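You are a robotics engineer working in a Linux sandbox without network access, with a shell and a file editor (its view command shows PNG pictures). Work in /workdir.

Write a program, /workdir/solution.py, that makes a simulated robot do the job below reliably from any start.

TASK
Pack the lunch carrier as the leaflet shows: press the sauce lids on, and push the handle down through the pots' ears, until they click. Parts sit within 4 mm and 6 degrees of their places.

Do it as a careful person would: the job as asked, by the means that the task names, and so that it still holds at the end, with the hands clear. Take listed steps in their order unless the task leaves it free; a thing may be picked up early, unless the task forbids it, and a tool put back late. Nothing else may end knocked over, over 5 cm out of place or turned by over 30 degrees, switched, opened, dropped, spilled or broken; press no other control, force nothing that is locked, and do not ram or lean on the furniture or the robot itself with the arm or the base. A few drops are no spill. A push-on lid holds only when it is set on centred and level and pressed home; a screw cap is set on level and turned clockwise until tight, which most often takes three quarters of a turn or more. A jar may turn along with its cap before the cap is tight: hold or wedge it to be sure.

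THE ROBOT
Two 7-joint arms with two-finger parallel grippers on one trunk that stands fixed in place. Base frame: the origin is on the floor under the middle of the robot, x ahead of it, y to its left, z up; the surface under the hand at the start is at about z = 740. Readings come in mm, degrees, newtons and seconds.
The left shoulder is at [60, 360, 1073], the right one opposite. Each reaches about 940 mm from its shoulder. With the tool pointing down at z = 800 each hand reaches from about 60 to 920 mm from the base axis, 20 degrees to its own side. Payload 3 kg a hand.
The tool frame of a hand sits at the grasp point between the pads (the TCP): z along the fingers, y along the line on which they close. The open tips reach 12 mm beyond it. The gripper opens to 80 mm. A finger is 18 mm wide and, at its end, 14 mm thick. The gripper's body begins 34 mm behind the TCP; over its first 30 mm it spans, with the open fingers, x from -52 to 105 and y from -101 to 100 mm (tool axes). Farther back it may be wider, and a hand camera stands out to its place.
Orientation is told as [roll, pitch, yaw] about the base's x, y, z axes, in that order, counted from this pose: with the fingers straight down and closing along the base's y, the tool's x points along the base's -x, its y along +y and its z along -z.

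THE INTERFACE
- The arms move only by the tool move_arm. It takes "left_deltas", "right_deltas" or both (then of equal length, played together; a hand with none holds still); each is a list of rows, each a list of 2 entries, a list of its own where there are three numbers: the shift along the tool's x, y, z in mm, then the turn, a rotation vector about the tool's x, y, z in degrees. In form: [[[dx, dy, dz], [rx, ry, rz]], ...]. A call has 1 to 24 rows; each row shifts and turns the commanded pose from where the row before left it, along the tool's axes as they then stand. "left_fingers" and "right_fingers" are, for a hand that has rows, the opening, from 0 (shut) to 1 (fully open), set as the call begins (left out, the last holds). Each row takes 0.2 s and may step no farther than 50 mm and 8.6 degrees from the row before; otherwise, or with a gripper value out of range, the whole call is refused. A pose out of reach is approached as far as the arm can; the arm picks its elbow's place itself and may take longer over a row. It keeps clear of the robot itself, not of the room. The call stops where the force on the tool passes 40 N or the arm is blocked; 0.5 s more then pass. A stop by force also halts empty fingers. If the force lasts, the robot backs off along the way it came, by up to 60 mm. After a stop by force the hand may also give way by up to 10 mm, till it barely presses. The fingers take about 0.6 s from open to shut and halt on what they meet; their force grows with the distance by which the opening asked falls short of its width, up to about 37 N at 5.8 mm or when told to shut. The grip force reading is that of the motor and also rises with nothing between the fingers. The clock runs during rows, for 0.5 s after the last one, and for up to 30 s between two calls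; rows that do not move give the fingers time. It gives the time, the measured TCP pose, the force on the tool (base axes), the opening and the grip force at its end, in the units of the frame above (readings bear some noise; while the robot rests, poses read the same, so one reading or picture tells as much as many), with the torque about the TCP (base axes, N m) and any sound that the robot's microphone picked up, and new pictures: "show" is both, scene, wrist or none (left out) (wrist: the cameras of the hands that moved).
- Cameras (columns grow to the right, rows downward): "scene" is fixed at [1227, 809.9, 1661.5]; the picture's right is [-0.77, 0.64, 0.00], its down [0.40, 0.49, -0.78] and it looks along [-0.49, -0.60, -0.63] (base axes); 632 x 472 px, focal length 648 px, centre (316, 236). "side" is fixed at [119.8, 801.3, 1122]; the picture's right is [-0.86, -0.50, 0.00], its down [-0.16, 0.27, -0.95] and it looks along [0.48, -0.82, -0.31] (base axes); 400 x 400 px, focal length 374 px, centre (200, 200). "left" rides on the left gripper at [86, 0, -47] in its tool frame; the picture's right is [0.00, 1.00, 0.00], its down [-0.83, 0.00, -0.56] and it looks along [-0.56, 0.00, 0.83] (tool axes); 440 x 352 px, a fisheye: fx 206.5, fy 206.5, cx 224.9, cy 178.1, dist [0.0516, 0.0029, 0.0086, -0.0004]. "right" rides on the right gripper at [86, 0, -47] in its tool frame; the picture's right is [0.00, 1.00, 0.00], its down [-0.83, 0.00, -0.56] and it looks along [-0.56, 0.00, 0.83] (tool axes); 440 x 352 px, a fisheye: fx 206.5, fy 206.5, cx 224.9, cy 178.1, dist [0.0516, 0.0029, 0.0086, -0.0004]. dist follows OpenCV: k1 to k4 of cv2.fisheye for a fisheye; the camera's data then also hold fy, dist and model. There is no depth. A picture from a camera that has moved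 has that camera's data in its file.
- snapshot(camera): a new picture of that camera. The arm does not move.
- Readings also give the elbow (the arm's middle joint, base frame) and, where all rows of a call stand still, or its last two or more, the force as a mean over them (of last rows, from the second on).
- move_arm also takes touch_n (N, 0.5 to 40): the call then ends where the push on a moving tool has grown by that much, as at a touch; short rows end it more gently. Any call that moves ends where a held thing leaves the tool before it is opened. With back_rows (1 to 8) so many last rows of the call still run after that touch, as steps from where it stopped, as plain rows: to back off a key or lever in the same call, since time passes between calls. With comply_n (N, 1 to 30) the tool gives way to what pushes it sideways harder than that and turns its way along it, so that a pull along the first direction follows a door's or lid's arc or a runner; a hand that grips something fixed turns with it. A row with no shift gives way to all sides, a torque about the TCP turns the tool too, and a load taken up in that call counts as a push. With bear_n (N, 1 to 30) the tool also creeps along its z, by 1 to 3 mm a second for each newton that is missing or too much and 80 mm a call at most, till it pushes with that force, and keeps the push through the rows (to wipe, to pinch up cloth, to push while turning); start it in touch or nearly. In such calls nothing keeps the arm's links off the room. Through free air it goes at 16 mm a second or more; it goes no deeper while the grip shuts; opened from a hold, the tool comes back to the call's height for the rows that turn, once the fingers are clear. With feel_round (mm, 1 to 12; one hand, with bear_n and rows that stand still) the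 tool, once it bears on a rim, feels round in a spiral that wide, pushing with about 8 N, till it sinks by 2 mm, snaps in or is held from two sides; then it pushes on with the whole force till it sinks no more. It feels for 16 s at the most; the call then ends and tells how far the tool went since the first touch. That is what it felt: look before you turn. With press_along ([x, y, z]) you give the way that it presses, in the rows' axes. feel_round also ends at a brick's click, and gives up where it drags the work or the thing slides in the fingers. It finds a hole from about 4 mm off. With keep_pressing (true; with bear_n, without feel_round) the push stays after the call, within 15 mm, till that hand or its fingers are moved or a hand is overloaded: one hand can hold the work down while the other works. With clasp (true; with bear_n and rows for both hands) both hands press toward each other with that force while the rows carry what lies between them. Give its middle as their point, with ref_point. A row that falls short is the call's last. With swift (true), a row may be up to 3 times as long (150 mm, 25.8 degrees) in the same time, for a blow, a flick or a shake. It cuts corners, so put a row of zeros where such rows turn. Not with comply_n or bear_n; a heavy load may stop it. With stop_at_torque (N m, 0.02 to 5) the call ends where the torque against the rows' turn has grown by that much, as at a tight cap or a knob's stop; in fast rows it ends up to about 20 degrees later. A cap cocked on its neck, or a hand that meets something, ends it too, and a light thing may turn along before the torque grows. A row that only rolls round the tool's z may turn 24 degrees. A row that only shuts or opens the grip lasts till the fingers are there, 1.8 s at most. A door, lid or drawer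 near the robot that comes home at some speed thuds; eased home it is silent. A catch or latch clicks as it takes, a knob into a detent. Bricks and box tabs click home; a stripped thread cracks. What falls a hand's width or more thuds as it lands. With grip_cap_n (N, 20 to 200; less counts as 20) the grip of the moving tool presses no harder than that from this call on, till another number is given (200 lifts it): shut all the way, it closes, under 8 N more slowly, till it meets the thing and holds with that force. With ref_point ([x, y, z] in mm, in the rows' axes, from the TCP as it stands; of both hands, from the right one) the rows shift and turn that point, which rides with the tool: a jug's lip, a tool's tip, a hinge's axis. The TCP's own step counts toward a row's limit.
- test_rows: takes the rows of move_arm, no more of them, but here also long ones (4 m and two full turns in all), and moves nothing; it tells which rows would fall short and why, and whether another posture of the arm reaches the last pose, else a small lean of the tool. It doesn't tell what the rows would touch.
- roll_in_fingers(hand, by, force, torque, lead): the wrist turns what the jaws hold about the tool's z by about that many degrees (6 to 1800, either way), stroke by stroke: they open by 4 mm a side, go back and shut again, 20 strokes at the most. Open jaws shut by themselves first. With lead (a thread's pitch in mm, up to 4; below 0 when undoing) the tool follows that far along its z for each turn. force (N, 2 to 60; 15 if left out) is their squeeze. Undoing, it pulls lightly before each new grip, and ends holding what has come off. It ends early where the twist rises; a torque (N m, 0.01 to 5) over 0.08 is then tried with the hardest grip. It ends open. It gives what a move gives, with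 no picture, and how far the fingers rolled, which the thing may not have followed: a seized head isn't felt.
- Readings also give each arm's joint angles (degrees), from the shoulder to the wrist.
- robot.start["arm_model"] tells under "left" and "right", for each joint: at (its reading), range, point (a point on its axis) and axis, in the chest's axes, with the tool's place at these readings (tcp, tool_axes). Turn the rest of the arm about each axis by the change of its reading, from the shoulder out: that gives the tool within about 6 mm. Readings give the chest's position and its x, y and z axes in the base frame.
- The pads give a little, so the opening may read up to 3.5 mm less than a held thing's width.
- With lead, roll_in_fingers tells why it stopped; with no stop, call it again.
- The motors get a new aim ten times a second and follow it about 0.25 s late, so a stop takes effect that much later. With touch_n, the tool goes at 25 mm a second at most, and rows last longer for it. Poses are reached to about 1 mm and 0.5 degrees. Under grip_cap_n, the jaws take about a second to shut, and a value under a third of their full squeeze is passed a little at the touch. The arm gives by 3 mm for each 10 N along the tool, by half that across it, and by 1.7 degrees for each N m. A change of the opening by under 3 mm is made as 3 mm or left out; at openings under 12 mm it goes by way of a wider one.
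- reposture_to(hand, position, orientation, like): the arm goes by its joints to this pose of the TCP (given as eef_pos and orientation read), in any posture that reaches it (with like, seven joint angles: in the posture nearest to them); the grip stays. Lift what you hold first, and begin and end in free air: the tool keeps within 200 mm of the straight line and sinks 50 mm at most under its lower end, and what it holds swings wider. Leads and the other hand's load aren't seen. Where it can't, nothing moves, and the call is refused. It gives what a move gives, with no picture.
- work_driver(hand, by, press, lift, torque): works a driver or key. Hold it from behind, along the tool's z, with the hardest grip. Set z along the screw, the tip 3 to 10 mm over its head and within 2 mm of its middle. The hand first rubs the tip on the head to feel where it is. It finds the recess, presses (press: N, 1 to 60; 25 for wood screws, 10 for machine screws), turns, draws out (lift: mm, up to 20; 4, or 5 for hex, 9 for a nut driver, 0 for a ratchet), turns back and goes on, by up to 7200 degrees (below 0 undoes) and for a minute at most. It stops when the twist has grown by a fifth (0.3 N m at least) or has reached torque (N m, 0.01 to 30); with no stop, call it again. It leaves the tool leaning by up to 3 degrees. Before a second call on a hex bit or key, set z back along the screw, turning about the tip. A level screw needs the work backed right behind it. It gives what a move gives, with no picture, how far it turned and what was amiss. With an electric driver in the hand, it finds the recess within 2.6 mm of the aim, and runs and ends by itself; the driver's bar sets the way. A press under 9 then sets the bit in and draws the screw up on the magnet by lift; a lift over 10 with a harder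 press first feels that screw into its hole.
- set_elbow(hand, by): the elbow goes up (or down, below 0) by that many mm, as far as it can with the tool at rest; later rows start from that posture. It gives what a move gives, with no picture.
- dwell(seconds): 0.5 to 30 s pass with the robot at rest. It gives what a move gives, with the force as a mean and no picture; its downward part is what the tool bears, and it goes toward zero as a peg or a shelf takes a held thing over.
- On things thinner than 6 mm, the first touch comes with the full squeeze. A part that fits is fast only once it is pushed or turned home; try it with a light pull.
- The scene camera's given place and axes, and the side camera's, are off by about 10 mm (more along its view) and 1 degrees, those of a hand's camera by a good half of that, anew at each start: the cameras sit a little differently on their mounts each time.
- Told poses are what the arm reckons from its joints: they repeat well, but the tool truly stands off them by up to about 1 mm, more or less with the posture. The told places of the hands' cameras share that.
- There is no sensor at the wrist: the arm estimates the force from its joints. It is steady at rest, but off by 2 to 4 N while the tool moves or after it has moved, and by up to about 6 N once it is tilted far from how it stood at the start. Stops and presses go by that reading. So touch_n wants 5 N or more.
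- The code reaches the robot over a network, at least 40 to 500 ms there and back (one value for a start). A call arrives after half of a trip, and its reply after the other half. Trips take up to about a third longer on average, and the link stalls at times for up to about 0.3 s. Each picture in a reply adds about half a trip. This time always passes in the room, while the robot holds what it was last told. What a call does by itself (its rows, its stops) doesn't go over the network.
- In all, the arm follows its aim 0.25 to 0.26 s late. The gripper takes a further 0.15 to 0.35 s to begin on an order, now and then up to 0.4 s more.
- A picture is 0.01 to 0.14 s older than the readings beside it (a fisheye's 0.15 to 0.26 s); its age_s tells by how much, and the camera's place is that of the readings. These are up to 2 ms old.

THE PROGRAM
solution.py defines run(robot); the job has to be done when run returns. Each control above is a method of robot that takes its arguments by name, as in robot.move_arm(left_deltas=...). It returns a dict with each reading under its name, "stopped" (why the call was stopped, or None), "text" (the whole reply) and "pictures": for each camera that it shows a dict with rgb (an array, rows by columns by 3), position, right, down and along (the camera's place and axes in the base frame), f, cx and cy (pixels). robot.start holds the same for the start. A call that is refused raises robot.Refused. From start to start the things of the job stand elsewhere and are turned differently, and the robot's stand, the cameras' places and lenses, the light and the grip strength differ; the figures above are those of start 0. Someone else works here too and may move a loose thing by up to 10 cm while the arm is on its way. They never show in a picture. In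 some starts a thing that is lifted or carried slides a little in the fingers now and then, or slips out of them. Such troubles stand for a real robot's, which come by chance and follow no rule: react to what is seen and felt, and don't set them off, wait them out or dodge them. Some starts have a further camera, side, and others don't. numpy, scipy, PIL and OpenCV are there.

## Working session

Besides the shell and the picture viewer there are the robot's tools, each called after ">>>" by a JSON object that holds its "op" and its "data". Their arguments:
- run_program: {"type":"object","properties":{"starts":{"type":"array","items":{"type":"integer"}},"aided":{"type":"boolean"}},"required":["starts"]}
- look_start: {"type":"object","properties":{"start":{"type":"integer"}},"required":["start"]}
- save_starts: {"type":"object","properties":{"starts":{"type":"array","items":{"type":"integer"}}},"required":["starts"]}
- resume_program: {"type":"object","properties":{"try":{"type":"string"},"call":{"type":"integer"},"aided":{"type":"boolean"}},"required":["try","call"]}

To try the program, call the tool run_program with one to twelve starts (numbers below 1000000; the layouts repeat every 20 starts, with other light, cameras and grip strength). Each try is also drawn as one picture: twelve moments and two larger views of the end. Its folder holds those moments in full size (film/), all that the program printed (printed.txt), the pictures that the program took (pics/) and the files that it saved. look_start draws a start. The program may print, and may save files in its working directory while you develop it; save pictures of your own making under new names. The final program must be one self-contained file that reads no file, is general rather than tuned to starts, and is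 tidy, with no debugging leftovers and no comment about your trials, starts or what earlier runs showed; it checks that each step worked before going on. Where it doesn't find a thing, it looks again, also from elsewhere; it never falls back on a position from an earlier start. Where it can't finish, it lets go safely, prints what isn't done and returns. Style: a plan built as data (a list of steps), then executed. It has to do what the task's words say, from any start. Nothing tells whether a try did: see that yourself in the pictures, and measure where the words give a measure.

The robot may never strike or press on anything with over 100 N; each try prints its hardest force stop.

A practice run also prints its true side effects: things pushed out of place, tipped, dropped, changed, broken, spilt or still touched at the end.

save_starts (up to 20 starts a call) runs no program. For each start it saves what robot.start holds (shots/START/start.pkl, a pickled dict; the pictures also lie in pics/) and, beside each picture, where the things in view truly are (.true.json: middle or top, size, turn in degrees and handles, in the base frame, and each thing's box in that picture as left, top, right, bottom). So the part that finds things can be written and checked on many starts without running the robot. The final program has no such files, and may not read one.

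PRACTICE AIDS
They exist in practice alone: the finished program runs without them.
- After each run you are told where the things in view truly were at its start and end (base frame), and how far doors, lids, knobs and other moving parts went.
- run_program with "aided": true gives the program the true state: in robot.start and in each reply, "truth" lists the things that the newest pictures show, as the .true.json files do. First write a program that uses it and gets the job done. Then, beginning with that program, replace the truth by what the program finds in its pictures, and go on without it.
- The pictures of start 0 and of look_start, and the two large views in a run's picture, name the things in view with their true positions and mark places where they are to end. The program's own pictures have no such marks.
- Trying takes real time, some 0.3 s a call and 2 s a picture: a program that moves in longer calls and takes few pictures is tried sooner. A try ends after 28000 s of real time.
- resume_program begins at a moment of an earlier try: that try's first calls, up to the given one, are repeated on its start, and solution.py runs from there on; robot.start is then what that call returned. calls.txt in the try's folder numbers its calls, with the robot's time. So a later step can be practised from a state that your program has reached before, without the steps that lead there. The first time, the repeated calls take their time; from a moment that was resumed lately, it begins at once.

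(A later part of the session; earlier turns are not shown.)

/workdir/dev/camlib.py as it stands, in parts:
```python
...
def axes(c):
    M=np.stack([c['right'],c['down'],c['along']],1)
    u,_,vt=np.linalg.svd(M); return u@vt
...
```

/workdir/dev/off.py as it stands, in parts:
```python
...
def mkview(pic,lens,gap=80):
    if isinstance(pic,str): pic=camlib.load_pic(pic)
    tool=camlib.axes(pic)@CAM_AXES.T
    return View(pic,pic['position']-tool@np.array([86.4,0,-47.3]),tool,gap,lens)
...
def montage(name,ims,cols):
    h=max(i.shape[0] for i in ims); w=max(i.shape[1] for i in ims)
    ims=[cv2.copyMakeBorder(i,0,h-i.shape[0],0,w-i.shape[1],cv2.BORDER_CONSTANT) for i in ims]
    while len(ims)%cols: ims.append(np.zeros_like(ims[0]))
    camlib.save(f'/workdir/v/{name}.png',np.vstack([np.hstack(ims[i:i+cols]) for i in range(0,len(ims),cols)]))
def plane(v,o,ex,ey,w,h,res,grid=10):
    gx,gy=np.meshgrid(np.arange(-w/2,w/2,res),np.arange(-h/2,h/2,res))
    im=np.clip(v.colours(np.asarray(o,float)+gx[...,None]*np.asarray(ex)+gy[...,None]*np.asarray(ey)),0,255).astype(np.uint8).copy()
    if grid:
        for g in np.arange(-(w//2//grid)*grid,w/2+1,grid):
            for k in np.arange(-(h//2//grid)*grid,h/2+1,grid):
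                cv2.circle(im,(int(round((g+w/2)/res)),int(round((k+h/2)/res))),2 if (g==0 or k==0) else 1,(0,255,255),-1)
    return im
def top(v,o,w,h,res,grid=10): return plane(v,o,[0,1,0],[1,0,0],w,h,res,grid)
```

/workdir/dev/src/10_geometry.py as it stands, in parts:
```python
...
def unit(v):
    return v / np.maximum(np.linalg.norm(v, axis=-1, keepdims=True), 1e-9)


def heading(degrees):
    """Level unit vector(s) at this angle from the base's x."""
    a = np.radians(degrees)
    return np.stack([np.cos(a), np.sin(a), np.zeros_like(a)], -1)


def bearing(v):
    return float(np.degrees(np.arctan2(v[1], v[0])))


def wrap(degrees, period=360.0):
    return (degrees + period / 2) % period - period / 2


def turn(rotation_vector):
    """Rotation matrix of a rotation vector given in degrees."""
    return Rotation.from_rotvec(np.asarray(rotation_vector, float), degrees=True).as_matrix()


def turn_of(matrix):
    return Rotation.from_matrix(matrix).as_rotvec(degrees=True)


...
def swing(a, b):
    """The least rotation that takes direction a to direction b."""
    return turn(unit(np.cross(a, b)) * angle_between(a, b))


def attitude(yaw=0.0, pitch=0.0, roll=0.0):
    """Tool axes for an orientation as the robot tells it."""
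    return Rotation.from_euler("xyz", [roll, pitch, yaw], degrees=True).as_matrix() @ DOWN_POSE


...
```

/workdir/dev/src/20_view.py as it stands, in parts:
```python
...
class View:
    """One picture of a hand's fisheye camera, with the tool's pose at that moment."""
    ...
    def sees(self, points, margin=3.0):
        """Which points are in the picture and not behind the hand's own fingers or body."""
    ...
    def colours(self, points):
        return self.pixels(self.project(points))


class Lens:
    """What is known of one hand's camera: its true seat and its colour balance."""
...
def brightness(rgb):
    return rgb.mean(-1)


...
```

View /workdir/v/a.png

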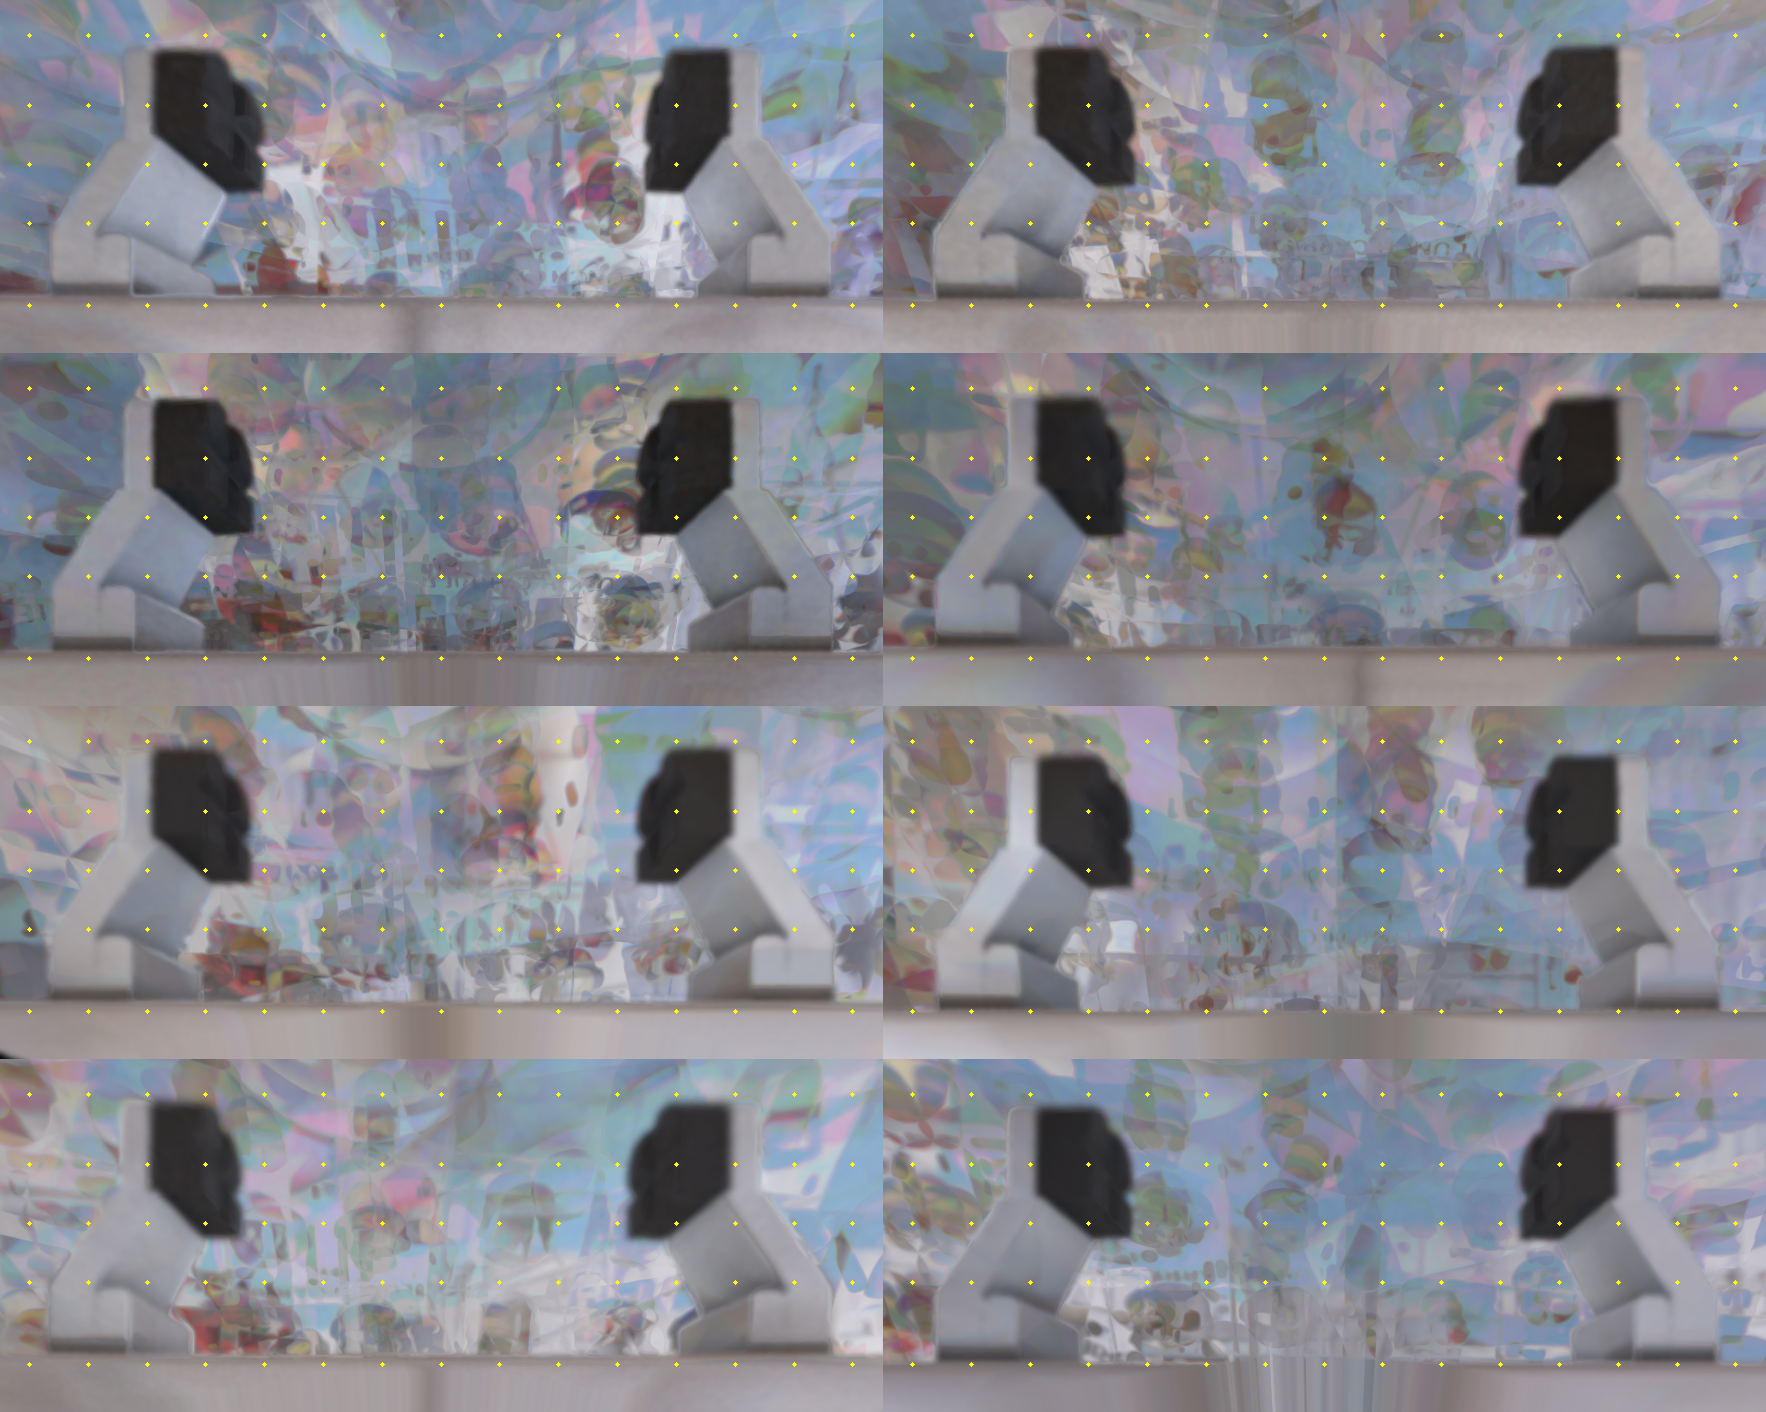

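```bash
cd /workdir/dev; cat > meas1.py <<'EOF'
from off import *
M=pickle.load(open('mounts.pkl','rb'))
Ls={}
for h in ('left','right'):
    Ls[h]=Lens(); Ls[h].mount,Ls[h].gain=M[0,h]
V={}
for h in Ls:
    for run in ('003_start0','004_start0'):
        for f in sorted(glob.glob(f'../runs/{run}/pics/*_{h}.png')): V[run[2],int(f.split('/')[-1][:3]),h[0]]=mkview(f,Ls[h])
def rays(v,uv):
    return camlib.rays(dict(position=v.place,right=v.axes[:,0],down=v.axes[:,1],along=v.axes[:,2],f=206.5,fy=206.5,cx=224.9,cy=178.1,dist=v.dist,model='fisheye'),np.array(uv,float))
def tri(obs):
    A=np.zeros((3,3)); b=np.zeros(3)
    for v,uv in obs:
        r=rays(v,np.array(uv)/2-.25); Mx=np.eye(3)-np.outer(r,r); A+=Mx; b+=Mx@v.place
    return np.linalg.solve(A,b)
def sweep(xy,half,zs,maxd=260):
    gx,gy=np.meshgrid(np.arange(-half,half,.5),np.arange(-half,half,.5)); out=[]
    c=vec(*xy,np.mean(zs)); vs=[v for v in V.values() if v.sees(c[None],8)[0] and np.linalg.norm(v.place-c)<maxd and unit(v.place-c)[2]>0.8]
    for z in zs:
        P=np.stack([gx+xy[0],gy+xy[1],0*gx+z],-1); a=np.array([brightness(v.colours(P)).ravel() for v in vs])
        a-=a.mean(1,keepdims=True); a/=np.linalg.norm(a,axis=1,keepdims=True); out.append(np.linalg.norm(a.mean(0)))
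    return zs[int(np.argmax(out))],round(max(out),2),len(vs)
if __name__=='__main__':
    print('div blue',sweep((640,-50),7,np.arange(755,785,.5)),'yellow',sweep((683,125),7,np.arange(755,785,.5)))
    print('ring',sweep((522,125),12,np.arange(748,770,.5)),sweep((500,95),8,np.arange(748,770,.5)))
    print('ear',sweep((522,125+74),5,np.arange(780,800,.5)),sweep((640,-50-74),5,np.arange(780,800,.5)),sweep((522,125-74),5,np.arange(780,800,.5)))
    print('sauce',sweep((560,260),20,np.arange(760,780,.5)))
    R,Lf=(lambda n:V['3',n,'r']),(lambda n:V['3',n,'l'])
    print('divider centre',tri([(R(20),(413,122)),(R(21),(641,414))]))
    print('tip',tri([(R(25),(694,38)),(R(21),(55,152)),(R(23),(594,103))]))
    ims=[top(R(20),[640,-50,791],180,60,.2),top(Lf(29),[522,125,791],180,60,.2),top(Lf(29),[522,125,758],180,70,.2),top(R(20),[640,-50,769],180,60,.2),
      plane(R(21),[640,-50-79,780],[1,0,0],[0,0,-1],90,70,.2),plane(Lf(32),[522,125+79,780],[1,0,0],[0,0,-1],90,70,.2),
      plane(Lf(31),[640,-50,775],[0,1,0],[0,0,-1],180,70,.2), plane(Lf(29),[683,125,775],[0,1,0],[0,0,-1],180,70,.2),
      plane(Lf(32),[727,352,765],[0,1,0],[0,0,-1],180,50,.2)]
    ims[4]=np.hstack(ims[4:6]); del ims[5]
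    a=np.vstack(ims[:5]); 
    b=np.vstack([top(R(25),[595,-390,763],180,200,.2),plane(R(21),[595,-316.5,755],[1,0,0],[0,0,-1],200,30,.2222)[:,:900],plane(Lf(32),[727,352,765],[0,1,0],[0,0,-1],180,50,.2),top(Lf(33),[727,352,779],180,40,.2)])
    montage('a',[a,b],2)
EOF
python3 meas1.py
```

```text
div blue (np.float64(770.0), np.float32(0.92), 8) yellow (np.float64(769.5), np.float32(0.95), 5)
ring (np.float64(761.5), np.float32(0.82), 11) (np.float64(760.0), np.float32(0.84), 11)
ear (np.float64(794.0), np.float32(0.91), 4) (np.float64(798.0), np.float32(0.94), 2) (np.float64(794.5), np.float32(0.91), 11)
sauce (np.float64(774.0), np.float32(0.91), 5)
divider centre [640.37 -48.61 769.14]
tip [ 510.25 -311.48  754.1 ]
```

View /workdir/v/a.png

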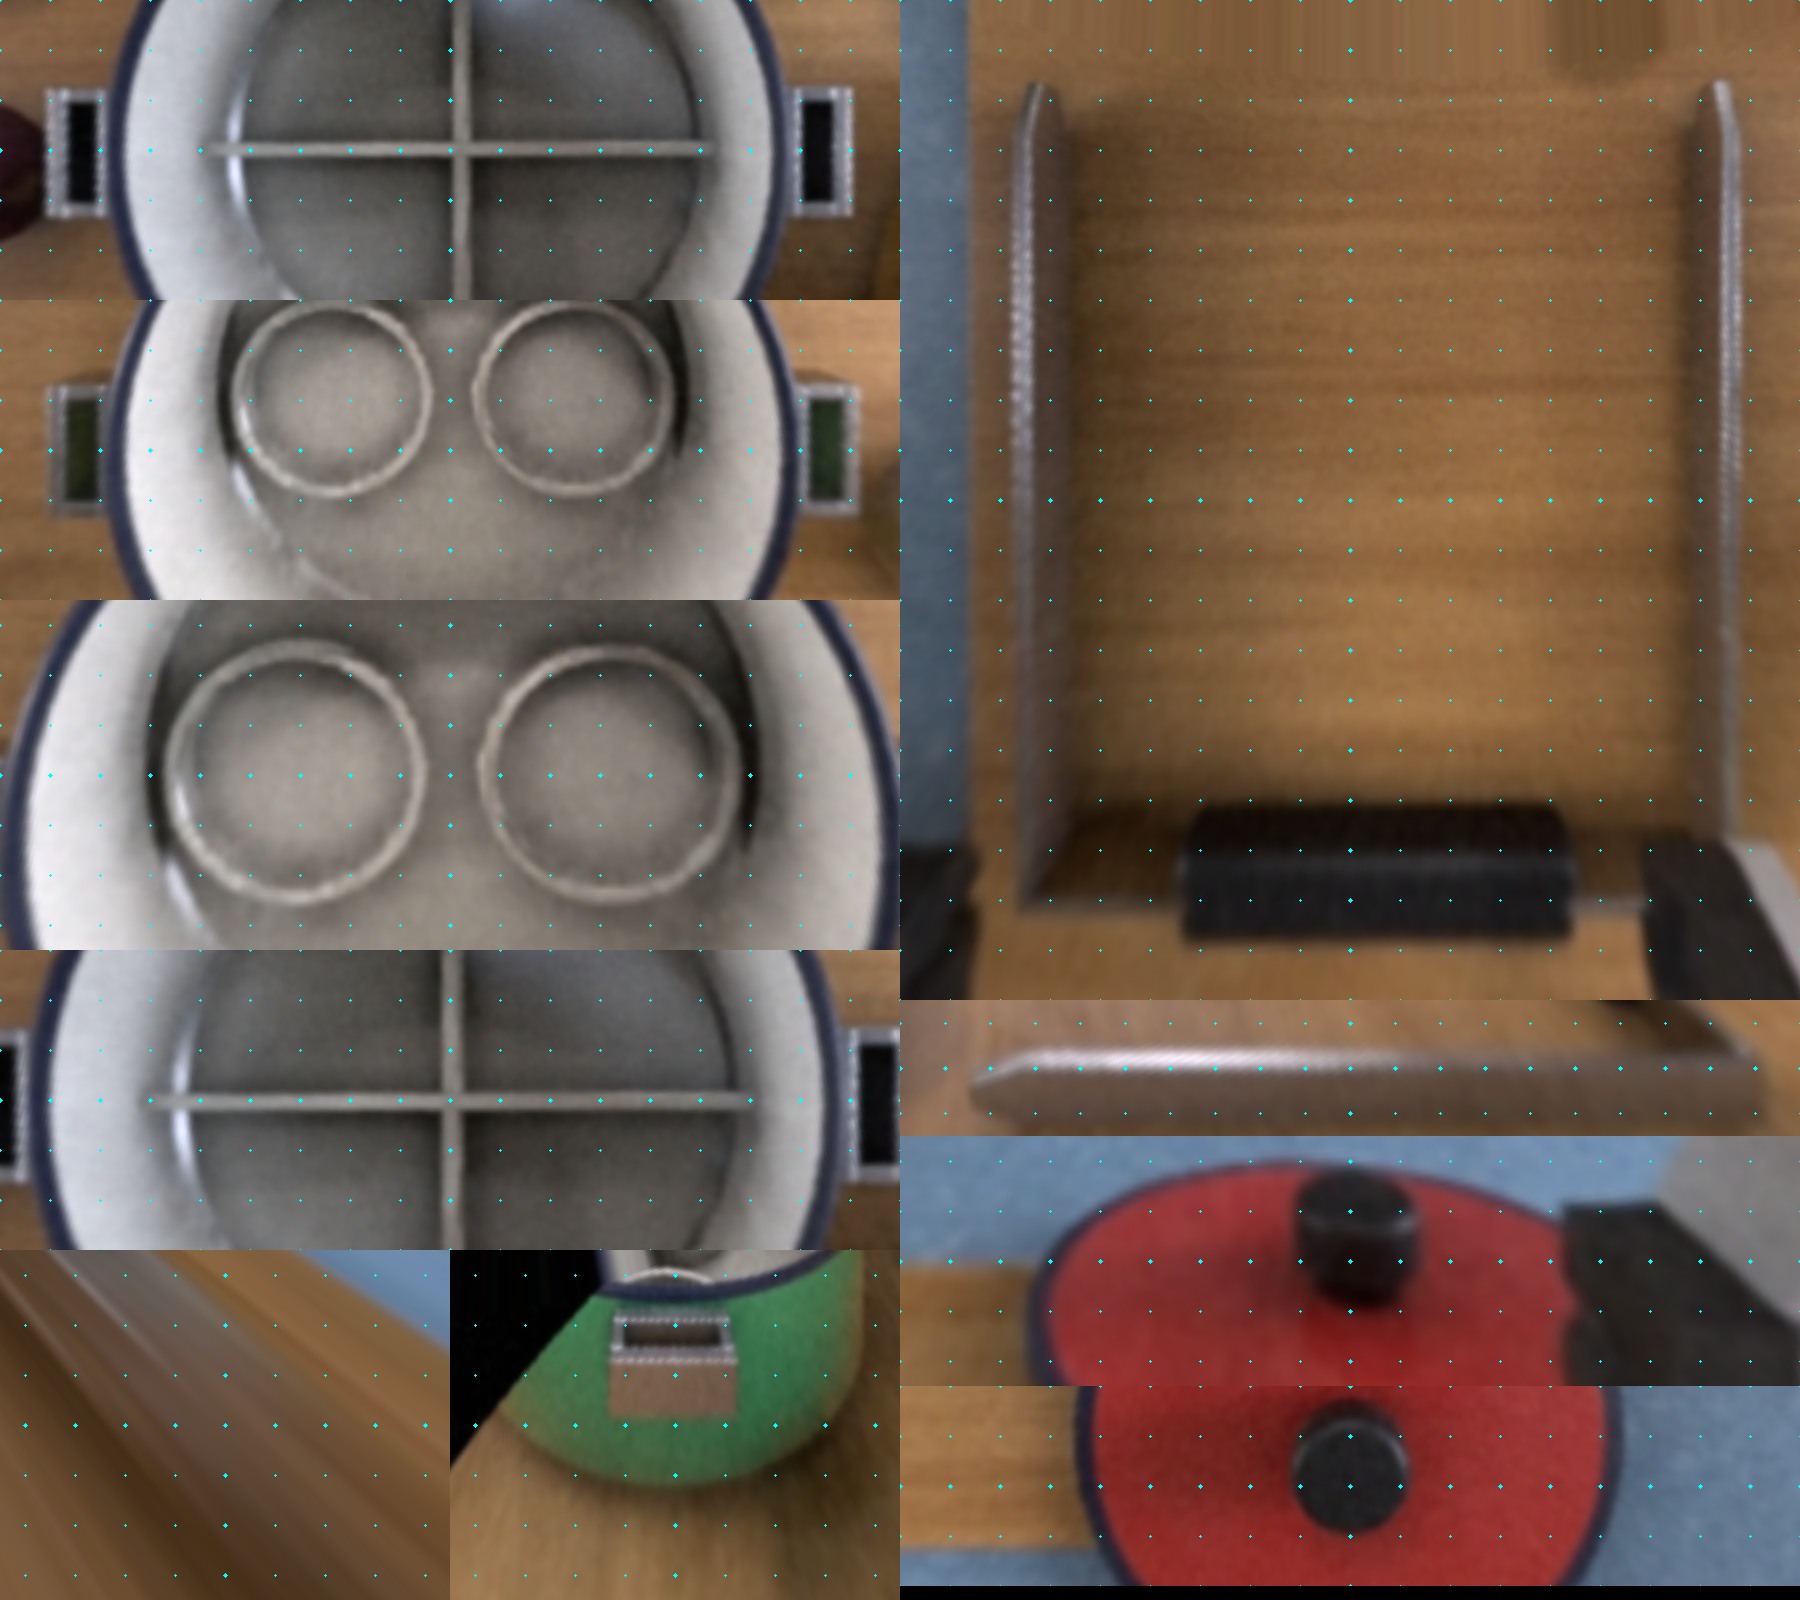

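```bash
cd /workdir/dev; cat > src/40_hand.py <<'EOF'


# ---------------------------------------------------------------- arms

STILL_ROW = [[0.0, 0.0, 0.0], [0.0, 0.0, 0.0]]


class Hand:
    """One arm with its gripper and camera, moved by absolute poses."""

    def __init__(self, robot, name, shared):
        self.robot, self.name, self.shared = robot, name, shared
        self.side = 1 if name == "left" else -1
        self.shoulder = vec(60, 360 * self.side, 1073)
        self.lens = Lens()
        self.aim, self.aim_tool = self.tcp, self.tool

    def reading(self, key):
        return self.shared["reply"][f"{self.name}_{key}"]

    @property
    def tcp(self):
        return vec(*self.reading("eef_pos"))

    @property
    def tool(self):
        roll, pitch, yaw = self.reading("orientation")
        return attitude(yaw, pitch, roll)

    @property
    def gap(self):
        return float(self.reading("finger_gap"))

    @property
    def force(self):
        return vec(*self.reading("force"))

    def stretch(self, tcp, tool):
        """Distance from the shoulder to the wrist that this pose asks for."""
        flange = tcp - 207 * tool[:, 2] - self.shoulder
        outward = unit(flange - (flange @ tool[:, 2]) * tool[:, 2])
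        return float(np.linalg.norm(flange - 88 * outward))

    def lean_and_yaw(self, tcp, tool):
        """The tool's lean from straight down, and its yaw within the last joint's travel."""
        lean = swing(-UP, tool[:, 2])
        middle = bearing(tcp - self.shoulder) - 45 * self.side
        return turn_of(lean), middle + wrap(bearing(-(lean.T @ tool)[:, 0]) - middle)

    def twist(self, tcp, tool):
        """How far the last joint stands from the middle of its travel."""
        middle = bearing(tcp - self.shoulder) - 45 * self.side
        return abs(self.lean_and_yaw(tcp, tool)[1] - middle)

    def reaches(self, tcp, tool, stretch=700):
        return 300 < self.stretch(tcp, tool) < stretch and self.twist(tcp, tool) < 152

    def call(self, rows, **options):
        reply = self.robot.move_arm(**{f"{self.name}_deltas": rows}, **options)
        self.shared["reply"] = reply
        self.shared["heard"] += reply["text"].lower().count("click")
        return reply

    def rows_to(self, tcp, tool, step):
        """Rows from the present aim to a pose, easing in and out; the aim moves there."""
        lean0, yaw0 = self.lean_and_yaw(self.aim, self.aim_tool)
        lean1, yaw1 = self.lean_and_yaw(tcp, tool)
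        spin = np.linalg.norm(lean1 - lean0) + abs(yaw1 - yaw0)
        count = max(1, int(np.ceil(max(np.linalg.norm(tcp - self.aim) / step, spin / min(8.2, step / 2)))))
        shares = np.array([0.3, 0.7] + [1.0] * (count - 1) + [0.7, 0.3]) if count > 2 else np.ones(count)
        rows, start = [], self.aim
        for s in np.cumsum(shares) / shares.sum():
            place = start + s * (tcp - start)
            axes = turn(lean0 + s * (lean1 - lean0)) @ attitude(yaw0 + s * (yaw1 - yaw0))
            rows.append([((place - self.aim) @ self.aim_tool).tolist(), turn_of(self.aim_tool.T @ axes).tolist()])
            self.aim, self.aim_tool = place, axes
        return rows

    def move(self, *path, tool=None, step=40.0, gap=None, rest=0, show=False, **options):
        """Goes through the places of `path`, turning to `tool` on the first leg.

        Returns why the move was stopped, or None.
        """
        rows = []
        for place in path:
            rows += self.rows_to(vec(*place), self.aim_tool if tool is None else tool, step)
        rows += [STILL_ROW] * (2 if show else rest)
        if gap is not None:
            options[f"{self.name}_fingers"] = float(np.clip(gap / 80.0, 0, 1))
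        while rows:
            batch, rows = rows[:24], rows[24:]
            reply = self.call(batch, **options, **({"show": "wrist"} if show and not rows else {}))
            if reply["stopped"]:
                break
        if reply["stopped"] or "bear_n" in options or np.linalg.norm(self.aim - self.tcp) > 8:
            self.aim, self.aim_tool = self.tcp, self.tool
        return reply["stopped"]

    def settle(self, tcp, within=0.6):
        """Takes out the small error that friction leaves after a move through free air."""
        for _ in range(3):
            error = tcp - self.tcp
            if np.linalg.norm(error) < within:
                break
            self.move(self.aim + 0.8 * error, rest=1)

    def fingers(self, gap, **options):
        self.move(gap=gap, rest=5, **options)

    def view(self):
        """The picture that came with the last move, or else a new one."""
        if self.name not in (self.shared["reply"].get("pictures") or {}):
            self.move(show=True)
        return View(self.shared["reply"]["pictures"][self.name], self.tcp, self.tool, self.gap, self.lens)
EOF
cat > devlog.py <<'EOF'


_LOG=open('log.txt','w')
def log(*a):
    np.set_printoptions(precision=1,suppress=True,linewidth=200)
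    print(*a,file=_LOG,flush=True)
_call=Hand.call
_N=[0]
def _logged(self,rows,**o):
    r=_call(self,rows,**o); _N[0]+=1; h=self.name
    known=('t','chest','left_','right_','pictures','text','stopped','truth')
    extra=[l for l in r['text'].split('\n') if not l.startswith(('t:','chest','left_','right_')) and 'allow a turn' not in l]
    log(f"   #{_N[0]} {h[0]} t{r['t']} n{len(rows)}",{k.replace(h+'_',''):(round(v,2) if isinstance(v,float) else v) for k,v in o.items()} or '',r[h+'_eef_pos'],r[h+'_orientation'],'F',r[h+'_force'],'g',r[h+'_finger_gap'],r[h+'_grasp_force'],*(['J',np.round(r[h+'_joint angles']).astype(int)] if abs(self.tool[2,2])<.8 else []),*extra)
    return r
Hand.call=_logged
EOF
cat > mk.sh <<'EOF'
#!/bin/bash
# mk.sh [extra files]: build solution.py
cd /workdir/dev; cat src/*.py "$@" > /workdir/solution.py; python3 -m py_compile /workdir/solution.py
EOF
chmod +x mk.sh
cat > exp1.py <<'EOF'

def run(robot):
    sh={'reply':robot.start,'heard':0}
    R,L=Hand(robot,'right',sh),Hand(robot,'left',sh)
    def truth(name):
        r=robot.snapshot(camera='scene'); _N[0]+=1
        return [t for t in r['truth'] if name in t['name']]
    def show(name):
        log('TRUTH',[(t['name'][:6],t['centre'],t['yaw'],t['tilt']) for t in truth(name)])
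    T=robot.start['truth']
    get=lambda n:[vec(*t['centre']) for t in T if n in t['name']]
    B=get('blue')[0]
    L.move((480,480,1050))
    def food(name,base,tipz,gripoff):
        for p,a in zip(sorted(get(name),key=lambda p:p[0]),(45,135,-135,-45)):
            out=heading(a)
            # camera on the outer side unless the joint forbids
            cands=[(attitude(a+180)@turn([0,-10,0]),-10),(attitude(a)@turn([0,10,0]),10)]
            cands=[(turn(np.cross(out,UP)*10)@attitude(a+k),k) for k in (180,0)]
            Q,k=[c for c in cands if R.twist(B,c[0])<150][0]
            rel=attitude(a+k).T@Q
            P=attitude(0)@rel
            g=p+UP*(10-gripoff)
            R.move([*g[:2],900],tool=P,gap=56); R.move(g,step=25,rest=1); R.fingers(0,grip_cap_n=20)
            w=R.gap
            R.move([*g[:2],920]); t=B+out*35.5; t[2]=base+tipz+10
            R.move([*t[:2],base+100],tool=Q); R.move([*t[:2],t[2]+35],rest=1); R.settle(vec(*t[:2],t[2]+35))
            R.move(t,step=10,touch_n=6,rest=1); R.fingers(w+4); R.move([*t[:2],base+110],step=20,show=True)
        show(name)
    food('potato',748,24.5,3)
    def pot(name,base):
        p=get(name)[0]; g=p+vec(-64,0,0); g[2]=798-8
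        P=attitude(90)
        R.move([*R.aim[:2],930]); R.move([*g[:2],930],tool=P,gap=30); R.move(g,step=25,rest=1); R.fingers(0,grip_cap_n=200)
        R.move([*g[:2],base+42+25],show=True); show(name)
        t=B+vec(-64,0,0); R.move([*t[:2],base+42+25],rest=1); R.settle(vec(*t[:2],base+42+25)); show(name)
        R.move([*t[:2],base+42-8],step=4,touch_n=7,rest=1); R.fingers(20); R.move([*t[:2],base+130],show=True); show('pot')
    pot('yellow',795)
    food('corn',795,24.5,-3)
    pot('green',842)
    R.move((500,-400,1050),tool=attitude(0))
    for name in ('chilli','sauce cup lid'):
      for p,sg in zip(sorted(get(name),key=lambda p:p[1]),(-1,1)):
        if name!='chilli' and sg==1: continue
        out=vec(0,sg,0); Q=turn(np.cross(out,UP)*(8 if name=='chilli' else 0))@attitude(-90); P=attitude(0)@attitude(-90).T@Q
        g=p+UP*(10+(3 if name=='chilli' else -2))
        L.move([*L.aim[:2],960]); L.move([*g[:2],960],tool=P,gap=66); L.move(g,step=25,rest=1); L.fingers(0,grip_cap_n=20); w=L.gap
        L.move([*g[:2],940]); t=B+out*30; t[2]=842+3+(g[2]-748)+(0 if name=='chilli' else 21)
        L.move([*t[:2],940],tool=Q); L.move([*t[:2],t[2]+30],rest=1); L.settle(vec(*t[:2],t[2]+30))
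        L.move(t-UP*4,step=4,touch_n=7,rest=1); L.fingers(w+4); L.move([*t[:2],950],step=20,show=True); show(name)
        if name!='chilli':
            L.move([*t[:2],900],gap=0); L.fingers(0); L.move([*t[:2],870],step=4,touch_n=6,rest=1)
            for f in (10,15,20,25,30):
                L.move(rest=6,bear_n=f)
            L.move([*t[:2],950],show=True); show(name)
EOF
./mk.sh devlog.py exp1.py
```

```text
(no output)
```

>>> {"op": "run_program", "data": {"starts": [0], "aided": true}}

```text
start 0: the program ran to its end; ended at 368 s after 164 calls; force stops 0; side effects: none; picture: runs/005_start0/film.png
truly, at the start (base frame, mm): blue carrier pot middle [640.0, -50.0, 773.0], turned -90.0 degrees; yellow carrier pot middle [683.0, 125.0, 773.0], turned -90.0 degrees; green carrier pot middle [522.0, 125.0, 773.0], turned -90.0 degrees; red carrier lid middle [727.0, 352.0, 763.0], turned 135.0 degrees; boiled potato middle [747.0, -167.0, 764.0], turned 87.0 degrees; corn cob slice middle [560.0, -175.0, 761.0], turned -90.0 degrees; boiled potato middle [821.0, -339.0, 756.0], turned 177.0 degrees; corn cob slice middle [738.0, -222.0, 761.0], turned 3.0 degrees; boiled potato middle [647.0, -175.0, 764.0], turned 10.0 degrees; corn cob slice middle [488.0, -175.0, 761.0], turned -90.0 degrees; boiled potato middle [468.0, -329.0, 764.0], turned 87.0 degrees; corn cob slice middle [488.0, -243.0, 761.0], turned -90.0 degrees; chilli sauce cup middle [560.0, 335.0, 762.0], turned -90.0 degrees; chilli sauce cup middle [560.0, 260.0, 762.0], turned -90.0 degrees; sauce cup lid middle [492.0, 397.0, 749.0], turned 92.0 degrees; sauce cup lid middle [449.0, 247.0, 752.0], turned -78.0 degrees
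truly, at the end (base frame, mm): blue carrier pot middle [642.0, -49.0, 773.0], turned -91.0 degrees; yellow carrier pot middle [642.0, -51.0, 819.0], turned -91.0 degrees; green carrier pot middle [641.0, -50.0, 864.0], turned -90.0 degrees; red carrier lid middle [727.0, 352.0, 763.0], turned 135.0 degrees; boiled potato middle [616.0, -78.0, 769.0], turned 132.0 degrees; corn cob slice middle [614.0, -77.0, 813.0], turned -45.0 degrees; boiled potato middle [666.0, -80.0, 769.0], turned -49.0 degrees; corn cob slice middle [669.0, -79.0, 819.0], turned 136.0 degrees; boiled potato middle [615.0, -29.0, 769.0], turned -31.0 degrees; corn cob slice middle [665.0, -25.0, 811.0], turned -43.0 degrees; boiled potato middle [667.0, -23.0, 769.0], turned 131.0 degrees; corn cob slice middle [615.0, -28.0, 811.0], turned -134.0 degrees; chilli sauce cup middle [641.0, -20.0, 857.0], turned -179.0 degrees; chilli sauce cup middle [642.0, -83.0, 860.0], turned -180.0 degrees; sauce cup lid middle [492.0, 397.0, 749.0], turned 92.0 degrees; sauce cup lid middle [642.0, -82.0, 873.0], turned -168.0 degrees
```

```bash
cd /workdir; d=$(ls -d runs/* | tail -1); ls $d; grep -E "TRUTH|touch|cap|bear" $d/log.txt | cut -c1-330
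```

```text
calls.txt
film
film.png
log.txt
pics
printed.txt
solution.py
   #4 r t10.6 n5 {'grip_cap_n': 20, 'fingers': 0.0} [467.8, -328.9, 771.6] [-0.1, -9.8, 0.0] F [-0.7, 1.8, 1.1] g 37.3 18.3
   #8 r t20.2 n8 {'touch_n': 6} [665.3, -24.5, 784.0] [0.1, -10.1, 44.7] F [0.6, 0.0, 3.6] g 37.3 17.8
   #13 r t34.4 n5 {'grip_cap_n': 20, 'fingers': 0.0} [646.6, -174.5, 771.1] [0.0, 10.1, -0.1] F [0.4, -0.2, 1.2] g 37.3 17.8
   #19 r t45.9 n8 {'touch_n': 6} [614.7, -24.4, 784.0] [-0.1, 9.9, -45.0] F [0.3, 1.2, 3.8] g 37.3 18.2
   #24 r t59.5 n5 {'grip_cap_n': 20, 'fingers': 0.0} [746.3, -167.0, 772.1] [-0.3, 10.1, -0.1] F [0.5, -1.3, -0.3] g 37.0 17.3
   #29 r t68.8 n8 {'touch_n': 6} [615.3, -74.5, 808.9] [0.1, 9.5, 44.8] F [2.5, 2.6, 2.4] g 37.0 16.9 stopped in row 4 (right hand): the force on the tool changed by as much as was asked; the commanded pose now lies on the row's line, as far along as the tool got
   #34 r t82.2 n5 {'grip_cap_n': 20, 'fingers': 0.0} [821.3, -339.0, 761.7] [0.0, 10.2, 0.4] F [0.5, -0.4, 1.7] g 37.5 17.4
   #41 r t97.3 n8 {'touch_n': 6} [664.8, -75.6, 783.3] [0.4, 9.8, 135.2] F [0.3, -1.5, 5.4] g 37.5 17.5
TRUTH [('boiled', [614.0, -75.0, 769.0], 133.0, 0), ('boiled', [665.0, -76.0, 769.0], -48.0, 180), ('boiled', [613.0, -26.0, 769.0], -30.0, 0), ('boiled', [665.0, -20.0, 769.0], 132.0, 0)]
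   #48 r t112.4 n5 {'grip_cap_n': 200, 'fingers': 0.0} [617.3, 124.5, 788.7] [0.1, 0.0, 90.4] F [-0.1, 0.6, 1.3] g 3.2 36.9
TRUTH [('yellow', [682.0, 124.0, 844.0], -91.0, 1)]
TRUTH [('yellow', [640.0, -49.0, 847.0], -91.0, 1)]
   #56 r t124.7 n13 {'touch_n': 7} [575.7, -49.4, 837.8] [-0.1, 0.4, 90.2] F [1.0, -0.7, 0.2] g 3.2 36.9 stopped in row 11 (right hand): the force on the tool changed by as much as was asked; the commanded pose now lies on the row's line, as far along as the tool got
TRUTH [('blue c', [640.0, -45.0, 773.0], -90.0, 0), ('yellow', [640.0, -49.0, 820.0], -91.0, 4), ('green ', [520.0, 125.0, 773.0], -90.0, 0), ('boiled', [614.0, -75.0, 769.0], 133.0, 0), ('boiled', [665.0, -76.0, 769.0], -48.0, 180), ('boiled', [613.0, -26.0, 769.0], -30.0, 0), ('boiled', [665.0, -20.0, 769.0], 132.0, 0)]
   #62 r t139.7 n5 {'grip_cap_n': 20, 'fingers': 0.0} [487.7, -175.3, 773.8] [0.2, -9.5, 0.0] F [-0.1, 1.1, 1.5] g 35.6 17.6
   #68 r t151.3 n8 {'touch_n': 6} [665.6, -25.9, 830.6] [0.4, -10.2, 45.2] F [0.0, 1.5, 5.0] g 35.6 18.1
   #73 r t164.8 n5 {'grip_cap_n': 20, 'fingers': 0.0} [487.5, -243.8, 774.1] [0.5, 10.4, 0.0] F [1.6, -0.2, 0.3] g 35.6 18.5
   #79 r t176.5 n8 {'touch_n': 6} [615.0, -26.0, 830.3] [0.1, 10.4, -45.2] F [0.1, -1.2, 2.0] g 35.6 18.4
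   #84 r t190.1 n5 {'grip_cap_n': 20, 'fingers': 0.0} [559.4, -176.3, 774.5] [0.2, 10.4, -0.1] F [0.6, 0.2, 0.7] g 35.6 17.4
   #90 r t201.6 n8 {'touch_n': 6} [615.4, -75.9, 832.8] [0.3, 9.8, 44.9] F [1.6, -0.1, 2.6] g 35.6 17.5 stopped in row 8 (right hand): the force on the tool changed by as much as was asked; the commanded pose now lies on the row's line, as far along as the tool got
   #95 r t216.7 n5 {'grip_cap_n': 20, 'fingers': 0.0} [736.9, -221.8, 773.5] [0.0, 10.0, 0.0] F [1.5, -1.1, 0.1] g 24.6 17.9
   #100 r t229.4 n8 {'touch_n': 6} [666.1, -74.5, 832.2] [0.0, 9.8, 134.8] F [0.8, 0.2, 1.3] g 24.6 17.5 stopped in row 8 (right hand): the force on the tool changed by as much as was asked; the commanded pose now lies on the row's line, as far along as the tool got
TRUTH [('corn c', [615.0, -75.0, 814.0], -46.0, 3), ('corn c', [669.0, -79.0, 819.0], 135.0, 88), ('corn c', [667.0, -25.0, 811.0], -45.0, 3), ('corn c', [616.0, -27.0, 811.0], -135.0, 3)]
   #107 r t243.6 n5 {'grip_cap_n': 200, 'fingers': 0.0} [457.9, 125.1, 789.3] [-0.2, 0.0, 90.0] F [0.4, 1.0, 0.8] g 3.2 37.6
TRUTH [('green ', [522.0, 124.0, 892.0], -91.0, 0)]
TRUTH [('green ', [640.0, -51.0, 892.0], -91.0, 0)]
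   #113 r t254.6 n13 {'touch_n': 7} [575.8, -48.8, 881.9] [-0.5, 0.2, 90.3] F [3.2, 0.2, 0.4] g 3.5 37.0 stopped in row 12 (right hand): the force on the tool changed by as much as was asked; the commanded pose now lies on the row's line, as far along as the tool got
TRUTH [('blue c', [642.0, -48.0, 773.0], -91.0, 0), ('yellow', [642.0, -51.0, 819.0], -92.0, 3), ('green ', [641.0, -49.0, 864.0], -91.0, 3), ('boiled', [616.0, -78.0, 769.0], 132.0, 0), ('boiled', [665.0, -79.0, 769.0], -49.0, 180), ('boiled', [614.0, -28.0, 769.0], -31.0, 0), ('boiled', [667.0, -23.0, 769.0], 131.0, 0)]
   #121 l t274.6 n5 {'grip_cap_n': 20, 'fingers': 0.0} [559.0, 260.6, 774.5] [0.0, -7.8, 0.1] F [0.2, 2.0, 1.4] g 44.8 17.3
   #126 l t287.0 n13 {'touch_n': 7} [638.9, -79.0, 872.4] [0.3, -8.2, -89.9] F [-0.7, 1.4, 0.6] g 44.8 17.8 stopped in row 13 (left hand): the force on the tool changed by as much as was asked; the commanded pose now lies on the row's line, as far along as the tool got
TRUTH [('chilli', [560.0, 335.0, 762.0], -90.0, 0), ('chilli', [639.0, -81.0, 860.0], -180.0, 3)]
   #133 l t303.3 n5 {'grip_cap_n': 20, 'fingers': 0.0} [560.5, 335.4, 774.4] [0.0, 7.8, -0.1] F [0.7, 1.3, 2.6] g 44.8 17.2
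   #140 l t318.2 n13 {'touch_n': 7} [640.8, -20.2, 869.3] [0.2, 8.2, -90.1] F [1.1, 4.0, 2.1] g 44.8 17.3 stopped in row 13 (left hand): the force on the tool changed by as much as was asked; the commanded pose now lies on the row's line, as far along as the tool got
TRUTH [('chilli', [641.0, -20.0, 857.0], 180.0, 3), ('chilli', [639.0, -81.0, 860.0], -180.0, 3)]
   #147 l t334.6 n5 {'grip_cap_n': 20, 'fingers': 0.0} [449.3, 247.4, 760.4] [0.0, 0.0, -0.1] F [0.8, 2.4, 1.2] g 49.4 18.1
   #151 l t344.9 n13 {'touch_n': 7} [639.8, -80.4, 886.1] [0.0, -0.4, -90.3] F [-0.1, 1.4, 0.4] g 49.4 18.7 stopped in row 10 (left hand): the force on the tool changed by as much as was asked; the commanded pose now lies on the row's line, as far along as the tool got
TRUTH [('sauce ', [492.0, 397.0, 749.0], 92.0, 10), ('sauce ', [639.0, -80.0, 875.0], -168.0, 3)]
   #157 l t355.7 n12 {'touch_n': 6} [640.4, -79.6, 891.9] [0.0, -0.2, -90.3] F [0.3, 2.2, 1.9] g 0.0 20.4 stopped in row 6 (left hand): the force on the tool changed by as much as was asked; the commanded pose now lies on the row's line, as far along as the tool got
   #158 l t357.7 n6 {'bear_n': 10} [640.5, -79.8, 891.1] [0.2, -0.5, -90.2] F [0.0, 3.1, 9.9] g 0.0 20.6
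   #159 l t359.7 n6 {'bear_n': 15} [640.9, -80.5, 890.5] [0.3, -0.5, -90.2] F [-0.9, 4.1, 14.7] g 0.0 20.3
   #160 l t361.8 n6 {'bear_n': 20} [641.3, -80.6, 889.7] [0.5, -0.7, -90.3] F [-0.8, 4.9, 19.5] g 0.0 20.3 heard: snap
   #161 l t363.8 n6 {'bear_n': 25} [642.0, -81.2, 889.4] [0.6, -0.8, -90.2] F [-0.2, 4.5, 23.7] g 0.0 20.3
   #162 l t365.9 n6 {'bear_n': 30} [642.6, -81.6, 889.1] [0.7, -0.9, -90.2] F [-1.1, 5.5, 28.7] g 0.0 20.7
TRUTH [('sauce ', [492.0, 397.0, 749.0], 92.0, 10), ('sauce ', [642.0, -82.0, 873.0], -168.0, 3)]
```

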